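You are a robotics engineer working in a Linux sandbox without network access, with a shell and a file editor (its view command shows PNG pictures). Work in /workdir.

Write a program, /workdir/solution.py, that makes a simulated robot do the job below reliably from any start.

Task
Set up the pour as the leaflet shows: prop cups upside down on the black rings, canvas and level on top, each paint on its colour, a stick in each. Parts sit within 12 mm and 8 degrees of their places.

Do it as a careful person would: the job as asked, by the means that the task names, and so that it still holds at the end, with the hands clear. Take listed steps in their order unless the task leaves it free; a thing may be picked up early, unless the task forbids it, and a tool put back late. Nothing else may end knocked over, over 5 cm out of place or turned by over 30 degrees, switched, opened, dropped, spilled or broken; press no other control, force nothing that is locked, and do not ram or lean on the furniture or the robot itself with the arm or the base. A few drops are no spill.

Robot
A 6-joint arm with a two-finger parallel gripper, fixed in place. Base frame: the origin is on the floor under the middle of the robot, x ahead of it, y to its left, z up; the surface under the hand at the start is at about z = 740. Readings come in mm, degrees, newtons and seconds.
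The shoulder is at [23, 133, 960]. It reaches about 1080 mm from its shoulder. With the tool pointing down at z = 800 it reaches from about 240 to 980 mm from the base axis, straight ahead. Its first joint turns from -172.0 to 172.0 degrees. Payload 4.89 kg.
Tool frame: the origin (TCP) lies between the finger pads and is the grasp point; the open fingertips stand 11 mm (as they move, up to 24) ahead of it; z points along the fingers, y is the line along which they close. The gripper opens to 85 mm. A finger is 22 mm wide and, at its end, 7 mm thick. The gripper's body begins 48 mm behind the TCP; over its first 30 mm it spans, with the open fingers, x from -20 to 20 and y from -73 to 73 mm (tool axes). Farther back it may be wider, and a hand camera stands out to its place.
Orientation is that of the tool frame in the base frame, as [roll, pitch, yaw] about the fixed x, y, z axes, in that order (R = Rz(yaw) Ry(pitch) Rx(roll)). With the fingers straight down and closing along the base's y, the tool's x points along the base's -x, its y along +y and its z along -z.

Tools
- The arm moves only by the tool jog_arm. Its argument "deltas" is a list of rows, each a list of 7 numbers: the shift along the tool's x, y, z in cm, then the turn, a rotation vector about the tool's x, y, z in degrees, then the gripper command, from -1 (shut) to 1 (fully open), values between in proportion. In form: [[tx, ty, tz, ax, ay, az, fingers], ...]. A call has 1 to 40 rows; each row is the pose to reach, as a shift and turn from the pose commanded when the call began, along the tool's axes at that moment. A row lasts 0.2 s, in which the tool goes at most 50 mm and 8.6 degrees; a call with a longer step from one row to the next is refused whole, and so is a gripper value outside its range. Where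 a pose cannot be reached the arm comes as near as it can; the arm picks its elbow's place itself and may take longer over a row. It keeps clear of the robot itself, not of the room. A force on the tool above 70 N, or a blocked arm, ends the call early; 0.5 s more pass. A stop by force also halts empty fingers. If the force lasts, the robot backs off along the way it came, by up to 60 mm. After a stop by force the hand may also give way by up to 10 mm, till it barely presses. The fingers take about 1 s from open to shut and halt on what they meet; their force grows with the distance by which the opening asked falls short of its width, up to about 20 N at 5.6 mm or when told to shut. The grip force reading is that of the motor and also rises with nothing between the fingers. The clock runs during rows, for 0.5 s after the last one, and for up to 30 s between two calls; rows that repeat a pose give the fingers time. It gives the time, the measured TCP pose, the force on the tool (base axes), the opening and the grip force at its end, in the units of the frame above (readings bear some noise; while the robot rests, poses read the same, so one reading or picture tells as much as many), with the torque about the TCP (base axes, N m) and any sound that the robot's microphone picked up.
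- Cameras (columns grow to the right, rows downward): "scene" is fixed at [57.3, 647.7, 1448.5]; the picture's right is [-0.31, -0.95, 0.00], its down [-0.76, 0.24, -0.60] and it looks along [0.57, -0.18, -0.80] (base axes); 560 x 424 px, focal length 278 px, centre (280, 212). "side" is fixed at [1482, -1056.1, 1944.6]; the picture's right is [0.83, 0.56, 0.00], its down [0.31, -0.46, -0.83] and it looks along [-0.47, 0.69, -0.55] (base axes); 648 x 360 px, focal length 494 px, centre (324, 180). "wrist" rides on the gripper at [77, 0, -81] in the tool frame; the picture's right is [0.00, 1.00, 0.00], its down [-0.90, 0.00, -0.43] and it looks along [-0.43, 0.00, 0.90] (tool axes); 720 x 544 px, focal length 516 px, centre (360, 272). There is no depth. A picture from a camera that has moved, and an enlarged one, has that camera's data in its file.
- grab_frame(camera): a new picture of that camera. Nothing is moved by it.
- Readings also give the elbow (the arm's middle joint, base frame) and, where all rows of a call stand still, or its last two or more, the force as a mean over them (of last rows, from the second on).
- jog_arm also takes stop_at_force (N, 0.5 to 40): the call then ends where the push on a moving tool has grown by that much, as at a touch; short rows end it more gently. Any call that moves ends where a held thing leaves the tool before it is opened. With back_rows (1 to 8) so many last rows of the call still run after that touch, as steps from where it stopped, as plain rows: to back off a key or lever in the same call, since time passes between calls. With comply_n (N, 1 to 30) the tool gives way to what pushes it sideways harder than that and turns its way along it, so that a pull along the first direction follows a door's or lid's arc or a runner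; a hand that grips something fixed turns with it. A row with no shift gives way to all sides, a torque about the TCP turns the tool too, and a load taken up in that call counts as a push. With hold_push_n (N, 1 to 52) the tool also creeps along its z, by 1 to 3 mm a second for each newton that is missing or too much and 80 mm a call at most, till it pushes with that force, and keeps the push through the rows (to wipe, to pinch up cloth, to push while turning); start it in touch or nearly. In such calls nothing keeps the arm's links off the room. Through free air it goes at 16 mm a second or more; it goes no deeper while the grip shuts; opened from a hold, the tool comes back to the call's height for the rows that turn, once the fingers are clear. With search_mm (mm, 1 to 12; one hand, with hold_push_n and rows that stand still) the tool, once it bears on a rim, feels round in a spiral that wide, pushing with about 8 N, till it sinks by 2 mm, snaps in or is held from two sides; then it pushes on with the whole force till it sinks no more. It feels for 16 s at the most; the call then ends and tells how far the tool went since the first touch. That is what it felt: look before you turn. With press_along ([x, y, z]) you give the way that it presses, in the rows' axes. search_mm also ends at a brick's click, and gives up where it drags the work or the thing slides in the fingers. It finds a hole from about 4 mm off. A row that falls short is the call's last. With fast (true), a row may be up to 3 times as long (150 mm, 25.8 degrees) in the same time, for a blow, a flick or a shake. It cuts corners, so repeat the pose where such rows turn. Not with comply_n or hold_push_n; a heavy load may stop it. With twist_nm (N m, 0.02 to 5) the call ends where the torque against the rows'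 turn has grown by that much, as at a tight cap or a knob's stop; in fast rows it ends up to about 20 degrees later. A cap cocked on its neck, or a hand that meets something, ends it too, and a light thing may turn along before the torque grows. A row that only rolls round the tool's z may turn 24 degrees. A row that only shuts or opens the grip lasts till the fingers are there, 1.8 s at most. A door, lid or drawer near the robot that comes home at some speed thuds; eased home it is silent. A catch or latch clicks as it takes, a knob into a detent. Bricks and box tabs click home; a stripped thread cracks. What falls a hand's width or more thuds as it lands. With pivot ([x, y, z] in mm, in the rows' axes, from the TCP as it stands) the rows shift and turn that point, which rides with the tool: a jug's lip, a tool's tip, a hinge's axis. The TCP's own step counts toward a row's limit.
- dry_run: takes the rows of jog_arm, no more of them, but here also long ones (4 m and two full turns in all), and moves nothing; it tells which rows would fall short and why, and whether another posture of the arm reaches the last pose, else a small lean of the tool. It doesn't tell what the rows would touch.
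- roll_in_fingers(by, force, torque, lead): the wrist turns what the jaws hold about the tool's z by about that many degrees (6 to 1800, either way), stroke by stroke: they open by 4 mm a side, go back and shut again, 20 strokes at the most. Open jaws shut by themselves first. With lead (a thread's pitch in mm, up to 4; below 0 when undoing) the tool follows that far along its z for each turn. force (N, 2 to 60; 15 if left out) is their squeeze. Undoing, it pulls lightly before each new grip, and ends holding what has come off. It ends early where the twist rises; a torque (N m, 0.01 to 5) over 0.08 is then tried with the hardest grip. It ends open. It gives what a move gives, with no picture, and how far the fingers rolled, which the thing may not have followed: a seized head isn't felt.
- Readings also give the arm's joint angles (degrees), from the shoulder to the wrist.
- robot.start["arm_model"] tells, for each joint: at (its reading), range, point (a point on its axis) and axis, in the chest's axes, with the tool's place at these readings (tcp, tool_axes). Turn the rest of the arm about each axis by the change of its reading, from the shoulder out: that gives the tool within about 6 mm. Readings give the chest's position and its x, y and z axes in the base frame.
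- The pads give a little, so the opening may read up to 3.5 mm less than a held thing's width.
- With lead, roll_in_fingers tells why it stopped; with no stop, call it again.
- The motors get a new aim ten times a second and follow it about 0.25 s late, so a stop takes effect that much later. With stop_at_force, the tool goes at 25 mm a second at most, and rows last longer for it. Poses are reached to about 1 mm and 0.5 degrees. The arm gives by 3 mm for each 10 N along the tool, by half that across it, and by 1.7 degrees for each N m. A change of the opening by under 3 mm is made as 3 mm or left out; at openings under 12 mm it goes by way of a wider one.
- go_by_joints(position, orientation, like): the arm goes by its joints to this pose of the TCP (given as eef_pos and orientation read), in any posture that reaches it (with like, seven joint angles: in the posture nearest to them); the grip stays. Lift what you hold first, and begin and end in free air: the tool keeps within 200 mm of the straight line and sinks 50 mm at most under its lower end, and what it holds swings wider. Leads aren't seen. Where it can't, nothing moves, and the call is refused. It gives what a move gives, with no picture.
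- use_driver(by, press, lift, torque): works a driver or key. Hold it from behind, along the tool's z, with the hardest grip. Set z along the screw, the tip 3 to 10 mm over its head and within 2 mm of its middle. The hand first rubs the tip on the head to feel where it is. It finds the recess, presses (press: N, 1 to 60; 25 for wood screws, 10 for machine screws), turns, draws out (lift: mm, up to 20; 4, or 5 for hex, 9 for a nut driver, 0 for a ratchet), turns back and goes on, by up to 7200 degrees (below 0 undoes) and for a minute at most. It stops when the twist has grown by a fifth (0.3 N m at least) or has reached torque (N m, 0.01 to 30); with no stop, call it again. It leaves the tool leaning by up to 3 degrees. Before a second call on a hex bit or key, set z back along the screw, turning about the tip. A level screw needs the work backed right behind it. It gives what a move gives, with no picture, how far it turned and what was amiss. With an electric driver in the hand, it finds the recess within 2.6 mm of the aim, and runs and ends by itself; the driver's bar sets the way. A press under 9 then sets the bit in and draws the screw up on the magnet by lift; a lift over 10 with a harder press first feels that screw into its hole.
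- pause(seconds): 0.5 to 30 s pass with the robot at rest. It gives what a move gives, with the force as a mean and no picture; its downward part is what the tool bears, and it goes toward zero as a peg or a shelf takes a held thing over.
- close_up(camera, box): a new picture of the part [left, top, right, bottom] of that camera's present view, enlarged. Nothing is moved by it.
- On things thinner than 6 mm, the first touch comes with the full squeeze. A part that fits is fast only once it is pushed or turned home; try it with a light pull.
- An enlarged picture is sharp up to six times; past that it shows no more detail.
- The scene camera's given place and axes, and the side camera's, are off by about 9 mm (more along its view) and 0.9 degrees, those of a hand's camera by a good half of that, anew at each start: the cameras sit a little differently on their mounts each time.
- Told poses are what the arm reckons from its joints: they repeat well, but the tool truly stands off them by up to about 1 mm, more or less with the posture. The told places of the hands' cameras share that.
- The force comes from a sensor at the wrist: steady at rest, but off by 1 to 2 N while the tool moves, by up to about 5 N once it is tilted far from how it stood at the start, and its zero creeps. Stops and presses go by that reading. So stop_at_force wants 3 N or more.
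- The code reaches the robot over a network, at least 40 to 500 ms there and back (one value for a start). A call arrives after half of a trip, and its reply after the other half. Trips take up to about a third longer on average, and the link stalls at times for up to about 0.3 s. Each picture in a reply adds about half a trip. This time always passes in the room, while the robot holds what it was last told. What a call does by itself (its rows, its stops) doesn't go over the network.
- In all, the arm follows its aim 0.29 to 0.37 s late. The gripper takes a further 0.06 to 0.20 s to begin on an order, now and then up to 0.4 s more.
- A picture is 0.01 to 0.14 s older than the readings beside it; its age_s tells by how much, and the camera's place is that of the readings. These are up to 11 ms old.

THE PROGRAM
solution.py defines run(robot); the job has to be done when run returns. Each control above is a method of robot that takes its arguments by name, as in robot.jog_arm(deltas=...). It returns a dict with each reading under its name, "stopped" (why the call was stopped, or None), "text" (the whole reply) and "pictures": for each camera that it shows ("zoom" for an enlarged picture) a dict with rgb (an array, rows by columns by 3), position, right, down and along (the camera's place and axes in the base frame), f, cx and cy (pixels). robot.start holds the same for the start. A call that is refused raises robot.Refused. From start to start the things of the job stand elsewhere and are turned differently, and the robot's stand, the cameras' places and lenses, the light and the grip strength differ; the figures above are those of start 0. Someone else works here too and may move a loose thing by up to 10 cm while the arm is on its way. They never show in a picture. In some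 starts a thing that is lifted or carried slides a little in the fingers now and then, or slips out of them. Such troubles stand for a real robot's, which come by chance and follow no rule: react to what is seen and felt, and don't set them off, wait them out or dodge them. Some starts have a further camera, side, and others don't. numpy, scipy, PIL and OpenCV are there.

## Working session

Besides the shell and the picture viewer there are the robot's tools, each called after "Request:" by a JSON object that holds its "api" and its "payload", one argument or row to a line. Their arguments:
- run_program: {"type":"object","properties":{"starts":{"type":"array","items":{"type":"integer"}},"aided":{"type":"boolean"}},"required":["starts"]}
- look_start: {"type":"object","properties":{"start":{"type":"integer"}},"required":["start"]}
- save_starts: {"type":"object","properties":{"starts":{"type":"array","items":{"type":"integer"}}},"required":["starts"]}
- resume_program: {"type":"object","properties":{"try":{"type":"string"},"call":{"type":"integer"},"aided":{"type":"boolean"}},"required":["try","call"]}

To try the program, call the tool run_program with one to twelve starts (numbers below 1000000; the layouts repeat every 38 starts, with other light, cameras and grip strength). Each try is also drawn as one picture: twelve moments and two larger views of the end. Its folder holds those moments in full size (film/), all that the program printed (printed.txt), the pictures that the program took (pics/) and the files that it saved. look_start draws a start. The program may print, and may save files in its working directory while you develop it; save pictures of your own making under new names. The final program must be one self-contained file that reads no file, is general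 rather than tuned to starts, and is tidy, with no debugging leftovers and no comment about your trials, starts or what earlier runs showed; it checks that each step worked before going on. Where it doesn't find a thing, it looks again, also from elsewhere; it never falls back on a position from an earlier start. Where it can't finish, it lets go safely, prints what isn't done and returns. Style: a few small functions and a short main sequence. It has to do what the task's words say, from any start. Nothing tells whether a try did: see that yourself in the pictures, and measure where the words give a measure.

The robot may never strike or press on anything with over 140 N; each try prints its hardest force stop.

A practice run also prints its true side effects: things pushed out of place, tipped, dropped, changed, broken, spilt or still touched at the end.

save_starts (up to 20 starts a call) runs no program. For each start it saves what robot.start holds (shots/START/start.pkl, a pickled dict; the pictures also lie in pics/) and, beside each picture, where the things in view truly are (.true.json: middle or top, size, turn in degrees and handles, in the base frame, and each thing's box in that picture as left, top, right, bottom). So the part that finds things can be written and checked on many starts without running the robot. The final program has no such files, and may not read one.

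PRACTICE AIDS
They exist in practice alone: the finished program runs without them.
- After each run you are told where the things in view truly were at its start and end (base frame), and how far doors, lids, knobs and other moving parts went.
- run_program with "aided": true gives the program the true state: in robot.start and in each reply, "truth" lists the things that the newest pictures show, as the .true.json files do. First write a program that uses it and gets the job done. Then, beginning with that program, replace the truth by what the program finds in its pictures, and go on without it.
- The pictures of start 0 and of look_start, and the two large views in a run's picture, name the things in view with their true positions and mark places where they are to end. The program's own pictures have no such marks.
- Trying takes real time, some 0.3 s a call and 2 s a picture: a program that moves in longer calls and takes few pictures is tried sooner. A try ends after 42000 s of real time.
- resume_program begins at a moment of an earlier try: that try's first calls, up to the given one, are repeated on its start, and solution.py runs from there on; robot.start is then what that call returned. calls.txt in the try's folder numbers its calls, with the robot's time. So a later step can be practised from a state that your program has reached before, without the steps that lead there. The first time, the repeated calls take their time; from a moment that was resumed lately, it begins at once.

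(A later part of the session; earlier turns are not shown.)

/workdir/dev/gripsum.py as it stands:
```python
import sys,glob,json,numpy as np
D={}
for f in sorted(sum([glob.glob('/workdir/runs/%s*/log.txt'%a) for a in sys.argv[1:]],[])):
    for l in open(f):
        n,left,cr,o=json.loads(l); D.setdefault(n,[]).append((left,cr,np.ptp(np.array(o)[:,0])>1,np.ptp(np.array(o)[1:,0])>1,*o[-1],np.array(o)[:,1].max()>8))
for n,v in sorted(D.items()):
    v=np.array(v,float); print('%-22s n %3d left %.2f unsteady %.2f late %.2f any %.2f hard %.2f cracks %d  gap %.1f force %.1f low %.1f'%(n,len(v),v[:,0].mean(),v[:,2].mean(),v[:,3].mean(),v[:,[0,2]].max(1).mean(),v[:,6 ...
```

```bash
cd /workdir; ls -d runs/03[7-9]*; echo weak; python dev/gripsum.py 037_start0 037_start103; echo strong; python dev/gripsum.py 037_start2 037_start122
```

```text
runs/037_start0
runs/037_start103
runs/037_start122
runs/037_start2
weak
paint L0 ramp 47.5     n  42 left 0.07 unsteady 0.12 late 0.10 any 0.12 hard 0.02 cracks 0  gap 49.0 force 2.5 low 0.6
paint L0 ramp 48.5     n  48 left 0.15 unsteady 0.19 late 0.12 any 0.19 hard 0.08 cracks 0  gap 49.6 force 1.8 low 0.0
paint L0 ramp 49.5     n  43 left 0.40 unsteady 0.33 late 0.09 any 0.44 hard 0.00 cracks 0  gap 50.3 force 1.7 low 0.8
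paint L0 ramp 50.5     n  50 left 0.22 unsteady 0.18 late 0.12 any 0.22 hard 0.02 cracks 0  gap 51.2 force 1.4 low 0.5
paint L32 ramp 47.5    n  33 left 0.21 unsteady 0.21 late 0.15 any 0.27 hard 0.09 cracks 0  gap 49.3 force 2.6 low 0.1
paint L32 ramp 48.5    n  48 left 0.21 unsteady 0.23 late 0.19 any 0.27 hard 0.10 cracks 0  gap 49.6 force 2.1 low 1.1
paint L32 ramp 49.5    n  36 left 0.25 unsteady 0.19 late 0.06 any 0.25 hard 0.00 cracks 0  gap 50.3 force 1.8 low 1.1
prop L0 ramp 45.0      n  44 left 0.23 unsteady 0.25 late 0.16 any 0.27 hard 0.02 cracks 0  gap 45.6 force 1.6 low 0.6
prop L0 ramp 45.5      n  37 left 0.35 unsteady 0.22 late 0.11 any 0.35 hard 0.03 cracks 0  gap 46.4 force 1.9 low 0.7
prop L0 ramp 46.0      n  40 left 0.30 unsteady 0.17 late 0.07 any 0.30 hard 0.03 cracks 0  gap 46.9 force 1.4 low 0.6
prop L32 ramp 44.5     n  34 left 0.32 unsteady 0.62 late 0.29 any 0.62 hard 0.18 cracks 0  gap 45.2 force 1.4 low 0.1
prop L32 ramp 45.5     n  45 left 0.27 unsteady 0.31 late 0.07 any 0.31 hard 0.02 cracks 0  gap 46.1 force 1.3 low 0.6
prop L32 ramp 46.5     n  40 left 0.17 unsteady 0.12 late 0.03 any 0.20 hard 0.03 cracks 0  gap 46.7 force 1.1 low 0.3
strong
paint L0 ramp 47.5     n  60 left 0.27 unsteady 0.10 late 0.02 any 0.28 hard 0.02 cracks 1  gap 48.0 force 1.5 low 0.8
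paint L0 ramp 48.5     n  34 left 0.09 unsteady 0.00 late 0.00 any 0.09 hard 0.00 cracks 0  gap 49.1 force 0.9 low 0.5
paint L0 ramp 49.5     n  35 left 0.09 unsteady 0.06 late 0.00 any 0.11 hard 0.06 cracks 0  gap 50.2 force 1.1 low 0.3
paint L0 ramp 50.5     n  48 left 0.02 unsteady 0.00 late 0.00 any 0.02 hard 0.00 cracks 0  gap 50.5 force 0.1 low 0.0
paint L32 ramp 47.5    n  39 left 0.28 unsteady 0.03 late 0.00 any 0.28 hard 0.00 cracks 0  gap 48.3 force 1.3 low 0.5
paint L32 ramp 48.5    n  40 left 0.15 unsteady 0.10 late 0.03 any 0.17 hard 0.03 cracks 0  gap 49.0 force 1.1 low 0.2
paint L32 ramp 49.5    n  44 left 0.11 unsteady 0.05 late 0.00 any 0.11 hard 0.00 cracks 0  gap 50.0 force 0.7 low 0.0
prop L0 ramp 45.0      n  42 left 0.07 unsteady 0.05 late 0.00 any 0.10 hard 0.00 cracks 0  gap 45.6 force 1.7 low 0.0
prop L0 ramp 45.5      n  31 left 0.00 unsteady 0.00 late 0.00 any 0.00 hard 0.00 cracks 0  gap 46.0 force 1.2 low 0.0
prop L0 ramp 46.0      n  43 left 0.00 unsteady 0.00 late 0.00 any 0.00 hard 0.00 cracks 0  gap 46.4 force 0.1 low 0.0
prop L32 ramp 44.5     n  43 left 0.40 unsteady 0.14 late 0.00 any 0.40 hard 0.02 cracks 0  gap 44.8 force 0.7 low 0.1
prop L32 ramp 45.5     n  34 left 0.24 unsteady 0.03 late 0.00 any 0.24 hard 0.03 cracks 0  gap 46.0 force 0.6 low 0.2
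prop L32 ramp 46.5     n  47 left 0.00 unsteady 0.00 late 0.00 any 0.00 hard 0.00 cracks 0  gap 46.8 force 0.6 low 0.0
```

```bash
cd /workdir && cp dev/main.py solution.py && wc -l dev/main.py && sed -n 1,420p dev/main.py
```

```text
1030 dev/main.py
"""Sets up the pour: props, canvas, level, paints and sticks, found and checked with the wrist camera.

Lengths are in mm and angles in degrees. A thing's pose is (x, y, z of its underside, yaw).
"""
from dataclasses import dataclass
from functools import cache, partial
from itertools import islice, product

import cv2
import numpy as np
from scipy.optimize import least_squares, linear_sum_assignment
from scipy.spatial.transform import Rotation

X, Y, UP = np.eye(3)
TABLE, TRAY_FLOOR, BLOCK_TOP, PROP_TOP, CANVAS_TOP = 740, 744, 780, 800, 817
RINGS = np.array([(-1.5, -57, 0), (-1.5, 57, 0), (-167.5, 57, 0), (-167.5, -57, 0)])
SPOTS = np.array([(85.5, -52, 0), (165.5, -52, 0), (85.5, 52, 0), (165.5, 52, 0)])
SLOTS = np.array([(-59, 0, 6), (-19.7, 0, 6), (19.7, 0, 6), (59, 0, 6)])
OPEN, HOVER, TRIES = 85, 830, 4
HAND_DOWN = np.array([45., -3, 0, 96, 93, 90, -10])
HAND_LEVEL = np.array([42., -8, 0, 124, 17, -80, -90])


class Unfinished(Exception):
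    """A step that could not be done."""


# ---------------------------------------------------------------- geometry

def unit(angle):
    angle = np.radians(angle)
    return np.stack([np.cos(angle), np.sin(angle), np.zeros_like(angle)], -1)


def bearing(v):
    return np.degrees(np.arctan2(v[1], v[0]))


def wrap(angle, period=360):
    return (angle + period / 2) % period - period / 2


def at(p, z):
    return np.array([p[0], p[1], z], float)


def apart(p, q):
    return np.hypot(p[0] - q[0], p[1] - q[1])


def placed(points, poses):
    """Points of a thing's own frame in the base frame, for one pose or many."""
    x, y, z, yaw = np.moveaxis(np.asarray(poses, float)[..., None], -2, 0)
    c, s = np.cos(np.radians(yaw)), np.sin(np.radians(yaw))
    u, v, w = np.transpose(points)
    return np.stack([x + c * u - s * v, y + s * u + c * v, z + w], -1)


def riding(pose, place):
    """The pose of something that stands at this place on a thing."""
    return np.r_[placed([place], pose)[0], pose[3]]


def within(points, pose, half_length, half_width, margin=0):
    offset = np.asarray(points)[..., :2] - pose[:2]
    u, v = abs(offset @ unit(pose[3])[:2]) - half_length, abs(offset @ unit(pose[3] + 90)[:2]) - half_width
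    return np.hypot(np.maximum(u, 0), np.maximum(v, 0)) <= margin


def along(corners, count):
    """Evenly spaced points on a polyline."""
    corners = np.asarray(corners, float)
    run = np.r_[0, np.cumsum(np.linalg.norm(np.diff(corners, axis=0), axis=1))]
    return np.stack([np.interp(np.linspace(0, run[-1], count), run, c) for c in corners.T], -1)


def down(heading, lean=0):
    """Fingers down and leaning toward the heading, which is also the way the camera looks."""
    return Rotation.from_euler('ZY', [heading, 180 - lean], degrees=True)


def fingertip(gap):
    return 24.3 - .95 * (57 - np.sqrt(57 ** 2 - (gap / 2 - 5) ** 2))


def hand_shape(gap):
    """Points on the fingers, the body and the camera, in the tool frame."""
    tip, y = fingertip(gap), gap / 2
    pad = along([(y, tip), (y + 8, tip), (y + 13, tip - 8), (y + 14, tip - 34)], 6)
    knuckle = along([(y + 14, tip - 34), (y + 31, tip - 45), (64 + gap / 9, tip - 97)], 6)
    body = along([(-53, -120), (-53, -85), (-19, -85), (-19, -48), (19, -48), (19, -100), (65, -92), (87, -82), (99, -102)], 28)
    return np.array([(x * w, s * y, z) for w, side in ((11, pad), (19, knuckle)) for y, z in side
                     for x in (-1, 0, 1) for s in (-1, 1)]
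                    + [(x, y, z) for x, z in body for y in (-16, 0, 16)] + list(circle(42, -100)[0]))


# ---------------------------------------------------------------- seeing

WHITE, DARK, WARM, YELLOW, GREEN, VIVID = range(6)


def ramp(value, zero, one):
    return np.clip((value - zero) / (one - zero), 0, 1)


class View:
    """A wrist picture as maps of colour features, with the fingers blanked out."""

    def __init__(self, picture, gap, mount):
        self.picture, self.centre = picture, np.array([picture['cx'], picture['cy']])
        self.set_mount(mount)
        rgb = cv2.GaussianBlur(picture['rgb'].astype(np.float32), (0, 0), .8)
        grey = rgb[(rgb.min(2) > np.maximum(.75 * rgb.max(2), 30)) & (rgb.max(2) < 245)]
        rgb /= np.median(grey / grey.mean(1, keepdims=True), 0)
        hue, low, high = cv2.cvtColor(rgb, cv2.COLOR_RGB2HSV)[..., 0], rgb.min(2), rgb.max(2)
        strength, light = (high - low) / (high + 12), np.log(low + 12)
        colours = [ramp(abs(wrap(hue - middle)), spread + 8, spread) * ramp(strength, least, least + .35)
                   for middle, spread, least in ((36, 14, .08), (47, 4, .35), (90, 25, .12), (265, 85, .15))]
        self.maps = np.stack([light / .25, -light / .3, *colours, *unit(hue).T[:2].transpose(0, 2, 1) * (high - low)])
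        row, column = np.indices(hue.shape)
        outward = abs(column - self.centre[0]) - 1.55 * gap
        self.maps[:, (row > 335) & (outward > 35 + .4 * np.maximum(row - 440, 0)) & (outward < row - 230)] = np.nan
        self.maps[:, [0, -1]] = self.maps[:, :, [0, -1]] = np.nan

    def set_mount(self, mount):
        """Corrects the told camera pose by a shift and a turn in the camera's own axes."""
        axes = np.array([self.picture[name] for name in ('right', 'down', 'along')])
        self.eye = self.picture['position'] + mount[:3] @ axes
        self.axes = Rotation.from_rotvec(mount[3:], degrees=True).as_matrix() @ axes

    def pixel(self, points):
        local = (points - self.eye) @ self.axes.T
        return self.centre + self.picture['f'] * local[..., :2] / np.maximum(local[..., 2:], 1)

    def sample(self, points, feature):
        pixel = np.clip(self.pixel(points), 0, np.array(self.maps.shape[:0:-1]) - 1).astype(int)
        return self.maps[feature, pixel[..., 1], pixel[..., 0]]

    def shows(self, points):
        return np.isfinite(self.sample(points, WHITE))


def edge(points, outward, feature, facing=UP, width=0):
    """Probes on an outline where a feature drops outward; with a width, on a drawn line."""
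    return np.column_stack([*np.broadcast_arrays(points, outward, facing), np.full((len(points), 2), (feature, width))])


def circle(radius, z, count=24):
    outward = unit(np.arange(count) * 360 / count)
    return outward * radius + UP * z, outward


def oblong(half_length, half_width, z, count=8):
    t, one = (np.arange(count) * 2 + 1) / count - 1, np.ones(count)
    half = np.r_[np.c_[t, one, one], np.c_[one, t, one]] * (half_length, half_width, z)
    return np.r_[half, half * (-1, -1, 1)], np.repeat([Y, X, -Y, -X], count, 0)


def box_outline(top, bottom, feature):
    """The far edges of a box's top and the near edges of its bottom."""
    return np.r_[edge(*top, feature, -top[1]), edge(*bottom, feature, bottom[1])]


def band_edge(radius, z, sense, taper, feature):
    points, outward = circle(radius, z)
    return edge(points, sense * (UP + taper * outward), feature, outward - taper * UP)


def stick_outline(foot, axis, bare):
    line = foot + axis * np.linspace(bare, 106, 6)[:, None]
    end = foot + axis * 114 + X * np.linspace(-1.5, 1.5, 4)[:, None]
    return np.r_[edge(line + 5 * X, X, WARM), edge(line - 5 * X, -X, WARM), edge(end, axis, WARM)]


def stick_ends(pitch):
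    """The ends of a stick that rises along y at this pitch."""
    axis = np.roll(unit(pitch), 1)
    return UP - 57 * axis * Y + np.outer([0, 114], axis)


def fallen_outline(pitch):
    foot, top = stick_ends(pitch)
    line, across, axis = along([foot, top], 11)[1:-1], X * np.linspace(-1, 1, 3)[:, None], (top - foot) / 114
    return np.r_[edge(line, X, WARM, width=5), edge(line, -X, WARM, width=5),
                 edge(foot + across, -axis, WARM), edge(top + across, axis, WARM)]


def paint_outline():
    (surface, outward), (mouth, _) = circle(23.7, 42.5), circle(26, 56)
    return np.r_[edge(surface, outward + UP, DARK, .15 * UP - outward), edge(mouth, outward, DARK, outward),
                 band_edge(26, 44.8, 1, .15, VIVID), edge(*circle(29, 55, 12), WHITE)]


def leaflet_outline():
    slope, t = np.array([0, .34, .94]), np.linspace(0, 1, 12)[:, None]
    sides = [edge(side * 210 - 96 * Y + slope * t * 150, side, WHITE, np.cross(X, slope)) for side in (X, -X)]
    return np.vstack([edge(X * (400 * t - 200) - 96 * Y, -slope, WHITE, np.cross(X, slope)), *sides])


def shifted(outline, places):
    return np.vstack([outline + np.r_[place, np.zeros(8)] for place in places])


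def tipped(outline, angle, height):
    """A cup's outline tipped about its middle, which comes to that height."""
    turn = Rotation.from_euler('Y', angle, degrees=True)
    points, outward, facing, rest = np.split(outline, [3, 6, 9], 1)
    return np.c_[turn.apply(points - 28 * UP) + height * UP, turn.apply(outward), turn.apply(facing), rest]


def toppled_outline(low_radius, high_radius, feature, angle):
    """The edges and flanks of a cup's band, with the cup on its side."""
    taper, flank = (high_radius - low_radius) / 34, along([(0, low_radius - 2, 15), (0, high_radius - 2, 41)], 8)
    return tipped(np.r_[band_edge(low_radius, 11.2, -1, taper, feature), band_edge(high_radius, 45, 1, taper, feature),
                        edge(flank, Y, feature, -X, 3), edge(flank * (1, -1, 1), -Y, feature, -X, 3)], angle, 23.5)


def match(outline, views, poses, blur):
    """How well the views show the outline at each pose, from 0 to 1."""
    points, outward, facing, feature, width = np.split(outline, [3, 6, 9, 10], 1)
    inner, outer = placed(points - outward * blur * (width == 0), poses), placed(points + outward * (blur + width), poses)
    facing, feature = placed(facing, poses * (0, 0, 0, 1)), feature.ravel().astype(int)
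    total, count = 0, len(outline) / 4
    for view in views:
        drop = np.clip(view.sample(inner, feature) - view.sample(outer, feature), -1, 1)
        seen = np.isfinite(drop) & (np.einsum('...k,...k', facing, view.eye - inner) > 0)
        total, count = total + np.where(seen, drop, 0).sum(-1), count + seen.sum(-1)
    return total / count


@dataclass(eq=False)
class Kind:
    """A sort of thing: its looks, its bulk as (half length, half width, rounding, height), and its grip."""
    outline: np.ndarray
    solids: tuple = ()
    symmetry: int = 0
    grid: float = 6
    grip_height: float = 0
    entry_gap: float = 0
    grip_gap: float = 0
    slant: float = 0

    def refine(self, views, pose, blur):
        size, steps = np.hypot(*self.outline[:, :2].T).max(), np.linspace(-1, 1, 5)
        nearby = np.stack(np.meshgrid(steps, steps, 0, steps * 57 / size if self.symmetry else 0), -1).reshape(-1, 4)
        while blur > .5:
            scores = match(self.outline, views, pose + nearby * blur, max(blur, 1.2))
            pose = pose + np.average(nearby, 0, np.exp(150 * (scores - scores.max()))) * blur
            blur *= .65
        return pose, match(self.outline, views, pose, 2)

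    def search(self, views, centre, radius, keep=6, allowed=lambda places: True):
        """The best (pose, score) pairs around a point, best first."""
        size, steps = np.hypot(*self.outline[:, :2].T).max(), np.arange(-radius, radius + 1, self.grid)
        places = np.stack(np.meshgrid(steps, steps, 0), -1).reshape(-1, 3)
        places = places[(np.hypot(*places[:, :2].T) <= radius) & allowed(places + centre[:3])] + centre[:3]
        yaws = np.arange(0, self.symmetry, 75 * self.grid / size) if self.symmetry else np.r_[centre, 0][3:4]
        sparse = self.outline[::max(1, len(self.outline) // 24)]
        scores = np.array([match(sparse, views, np.c_[places, np.full(len(places), yaw)], .8 * self.grid) for yaw in yaws])
        found = []
        for _ in range(keep if len(places) else 0):
            j, i = np.unravel_index(scores.argmax(), scores.shape)
            found.append(self.refine(views, np.r_[places[i], yaws[j]], self.grid))
            scores[np.ix_(abs(wrap(yaws - yaws[j])) < 25, apart(places.T, places[i]) < 3 * self.grid)] = -1
        return sorted(found, key=lambda pair: -pair[1])


SURE = .3
SPOT = Kind(edge(*circle(27.5, 0, 23), VIVID), grid=2)
RING = Kind(np.vstack([edge(circle(31, 0)[0], side * circle(31, 0)[1], DARK, width=2) for side in (1, -1)]), grid=2)
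PALETTE = Kind(shifted(SPOT.outline[::2], SPOTS - SPOTS.mean(0)), symmetry=180, grid=12)
TRAY = Kind(np.r_[shifted(SPOT.outline[::2], SPOTS), shifted(RING.outline[::5], RINGS)], [(210, 120, 0, 8)], 360, 10)
PROP = Kind(np.r_[band_edge(20.7, 45, 1, -.15, WARM), band_edge(26, 11.2, -1, -.15, WARM)], [(0, 0, 29, 25), (0, 0, 24, 56)],
            grip_height=39, entry_gap=68, grip_gap=44.5)
PAINT = Kind(paint_outline(), [(0, 0, 29, 56)], grip_height=50, entry_gap=68, grip_gap=47.5)
LEVEL = Kind(np.r_[box_outline(oblong(50, 9, 28), oblong(50, 9, 0), YELLOW), edge(*oblong(16, 5.5, 28, 5), GREEN)],
             [(50, 9, 0, 28)], 180, 8, grip_height=38, entry_gap=42)
CANVAS = Kind(box_outline(oblong(101.5, 76, 17, 11), oblong(101.5, 76, 0, 11), WHITE), [(101.5, 76, 0, 17)], 180, 14)
BLOCK = Kind(None, [(35, 68, 0, 40)])
HOLDER = Kind(box_outline(oblong(85, 13, 36), oblong(85, 25, 0), WARM), [(85, 25, 0, 6), (85, 13, 0, 36)], 180, 10)
STICK = Kind(stick_outline(0 * UP, UP, 55), [(5, 1, 3, 114)], grid=3, grip_height=112, entry_gap=24)
STIRRER = Kind(stick_outline(2 * UP - 33 * Y, np.array([0, .59, .81]), 74), [(5, 36, 3, 96)], 360, 3)
PERCHED = {kind: [Kind(tipped(kind.outline, angle, 31), symmetry=360) for angle in (10, 15, 20)] for kind in (PROP, PAINT)}
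TOPPLED = {kind: Kind(outline, [(30, 28, 0, 56)], 360, grip_height=34, entry_gap=68, grip_gap=44.5, slant=slant)
           for kind, outline, slant in ((PROP, toppled_outline(26, 20.7, WARM, 99), 92), (PAINT, toppled_outline(20.7, 26, VIVID, 81), 81))}
FALLEN = {pitch: Kind(fallen_outline(pitch), symmetry=360) for pitch in (0, 6, 13, 21, 30, 38, 46, 54, 62, 70, 80)}
LEAFLET = Kind(leaflet_outline(), [(210, 96 - .36 * z, 0, z + 38) for z in range(0, 265, 38)], 360, 16)


def mean_hue(views, points):
    return bearing([np.nansum([view.sample(points, channel) for view in views]) for channel in (-2, -1)])


def mark_sightings(views, tray):
    """(view, index, pixel) for each ring and spot that a view shows near its place on the tray."""
    sightings = []
    for view, (i, place) in product(views, enumerate(placed(np.r_[RINGS, SPOTS], tray))):
        if view.shows(place + circle(34, 0)[0]).all():
            pose, score = (RING if i < len(RINGS) else SPOT).search([view], place, 24, 1)[0]
            if score > .55:
                sightings.append((view, i, view.pixel(pose[:3])))
    return sightings


def calibrate(views, tray):
    """The camera's mounting error and the tray's pose, from the marks as seen from several sides."""
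    sightings = mark_sightings(views, tray)
    if len(sightings) < 12:
        raise Unfinished("the tray's marks cannot be made out")

    def errors(guess):
        for view in views:
            view.set_mount(guess[:6])
        marks = placed(np.r_[RINGS, SPOTS], np.insert(guess[6:], 2, TRAY_FLOOR))
        return np.concatenate([view.pixel(marks[i]) - pixel for view, i, pixel in sightings]
                              + [guess[:6] / (20, 20, 30, 2, 2, 2)])

    best = least_squares(errors, np.r_[np.zeros(6), np.delete(tray, 2)], loss='soft_l1', f_scale=.5).x
    return best[:6], np.insert(best[6:], 2, TRAY_FLOOR)


# ---------------------------------------------------------------- moving

class Arm:
    """Moves in the base frame, and knows what it can reach."""

    def __init__(self, robot):
        self.robot, self.gap = robot, OPEN
        self.model = {name: np.array(value) for name, value in robot.start['arm_model'].items()}
        self.note(robot.start)

    def note(self, reply):
        self.reply, self.p = reply, np.array(reply['eef_pos'])
        self.R = Rotation.from_euler('xyz', reply['orientation'], degrees=True)

    def forward(self, joints):
        """The tool's position and axes at these joint angles, and each joint's point and axis."""
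        model, turn, shift, points, axes = self.model, np.eye(3), np.array(self.robot.start['chest position']), [], []
        turns = Rotation.from_rotvec(model['axis'] * (joints - model['at'])[:, None], degrees=True).as_matrix()
        for point, axis, own in zip(model['point'], model['axis'], turns):
            points.append(turn @ point + shift)
            axes.append(turn @ axis)
            turn = turn @ own
            shift = points[-1] - turn @ point
        return turn @ model['tcp'] + shift, turn @ model['tool_axes'].T, np.array(points), np.array(axes)

    def reaches(self, p, R, like=HAND_DOWN):
        """Whether the pose is within the joints' ranges, with room to spare, in that kind of posture."""
        joints = np.r_[bearing(p) - 12, like[1:]]
        if like is HAND_DOWN:
            joints[6] = wrap(joints[0] + 90 - bearing(R.apply(Y)))
        for _ in range(30):
            tcp, turn, points, axes = self.forward(joints)
            error = np.r_[(p - tcp) / 300, Rotation.from_matrix(R.as_matrix() @ turn.T).as_rotvec()]
            if abs(error).max() < 2e-3:
                spare = np.minimum(joints - self.model['range'][:, 0], self.model['range'][:, 1] - joints)
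                return (spare >= (5, 5, 0, 3, 5, 12, 8)).all() and joints[3] > 10
            jacobian = np.r_[np.cross(axes, tcp - points).T / 300, axes.T]
            change = np.degrees(jacobian.T @ np.linalg.solve(jacobian @ jacobian.T + 1e-3 * np.eye(6), error))
            joints += change * min(1, 25 / abs(change).max())
        return False

    def rows(self, poses):
        back = self.R.inv()
        return [np.r_[back.apply(p - self.p) / 10, (back * R).as_rotvec(degrees=True), 2 * gap / OPEN - 1].tolist()
                for p, R, gap in poses]

    def can_follow(self, poses):
        return 'fall short' not in self.robot.dry_run(deltas=self.rows(poses))['text']

    def follow(self, poses, step=35, turn=7, **stops):
        """Goes through (position, rotation, gap) poses; tells whether it came to the last."""
        rows, (p0, R0) = [], (self.p, self.R)
        for p, R, gap in poses:
            twist = (R0.inv() * R).as_rotvec(degrees=True)
            count = int(max(np.linalg.norm(p - p0) / step, np.linalg.norm(twist) / turn)) + 1
            rows += [(p0 + (p - p0) * t, R0 * Rotation.from_rotvec(twist * t, degrees=True), gap)
                     for t in np.arange(1, count + 1) / count]
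            p0, R0 = p, R
        rows.append(rows[-1])
        while rows:
            batch, rows = rows[:40], rows[40:]
            self.gap = batch[-1][2]
            self.note(self.robot.jog_arm(deltas=self.rows(batch), **stops))
            if 'left the tool' in (self.reply['stopped'] or '') and self.holds():
                rows = batch[np.argmin([np.linalg.norm(p - self.p) for p, _, _ in batch]) + 1:] + rows
            elif self.reply['stopped'] or np.linalg.norm(batch[-1][0] - self.p) > 6:
                return False
        return True

    def move(self, p, R=None, gap=None, **options):
        return self.follow([(p, self.R if R is None else R, self.gap if gap is None else gap)], **options)

    def grip(self, gap):
        """Sets the opening, easing onto a soft thing, and waits until the fingers are still."""
        if 0 < gap < self.gap:
            self.robot.jog_arm(deltas=self.rows([(self.p, self.R, step) for step in np.linspace(gap + 12, gap, 25)]))
        self.gap = gap
        self.note(self.robot.jog_arm(deltas=self.rows([(self.p, self.R, gap)])))
        still = 0
        for _ in range(12):
            before = self.reply['finger_gap']
            self.note(self.robot.pause(seconds=.5))
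            still = still + 1 if abs(self.reply['finger_gap'] - before) < .7 else 0
            if still == 2:
                break

    def holds(self, width=None):
        if width:
            return abs(self.reply['finger_gap'] - width) < 4
        return self.reply['grasp_force'] > .45 if self.gap else self.reply['finger_gap'] > 1.2

    def swing(self, *postures):
        for joints in postures:
            p, turn = self.forward(joints)[:2]
            self.note(self.robot.go_by_joints(position=p.tolist(), like=joints.tolist(),
                                              orientation=Rotation.from_matrix(turn).as_euler('xyz', degrees=True).tolist()))


# ---------------------------------------------------------------- the bench
```

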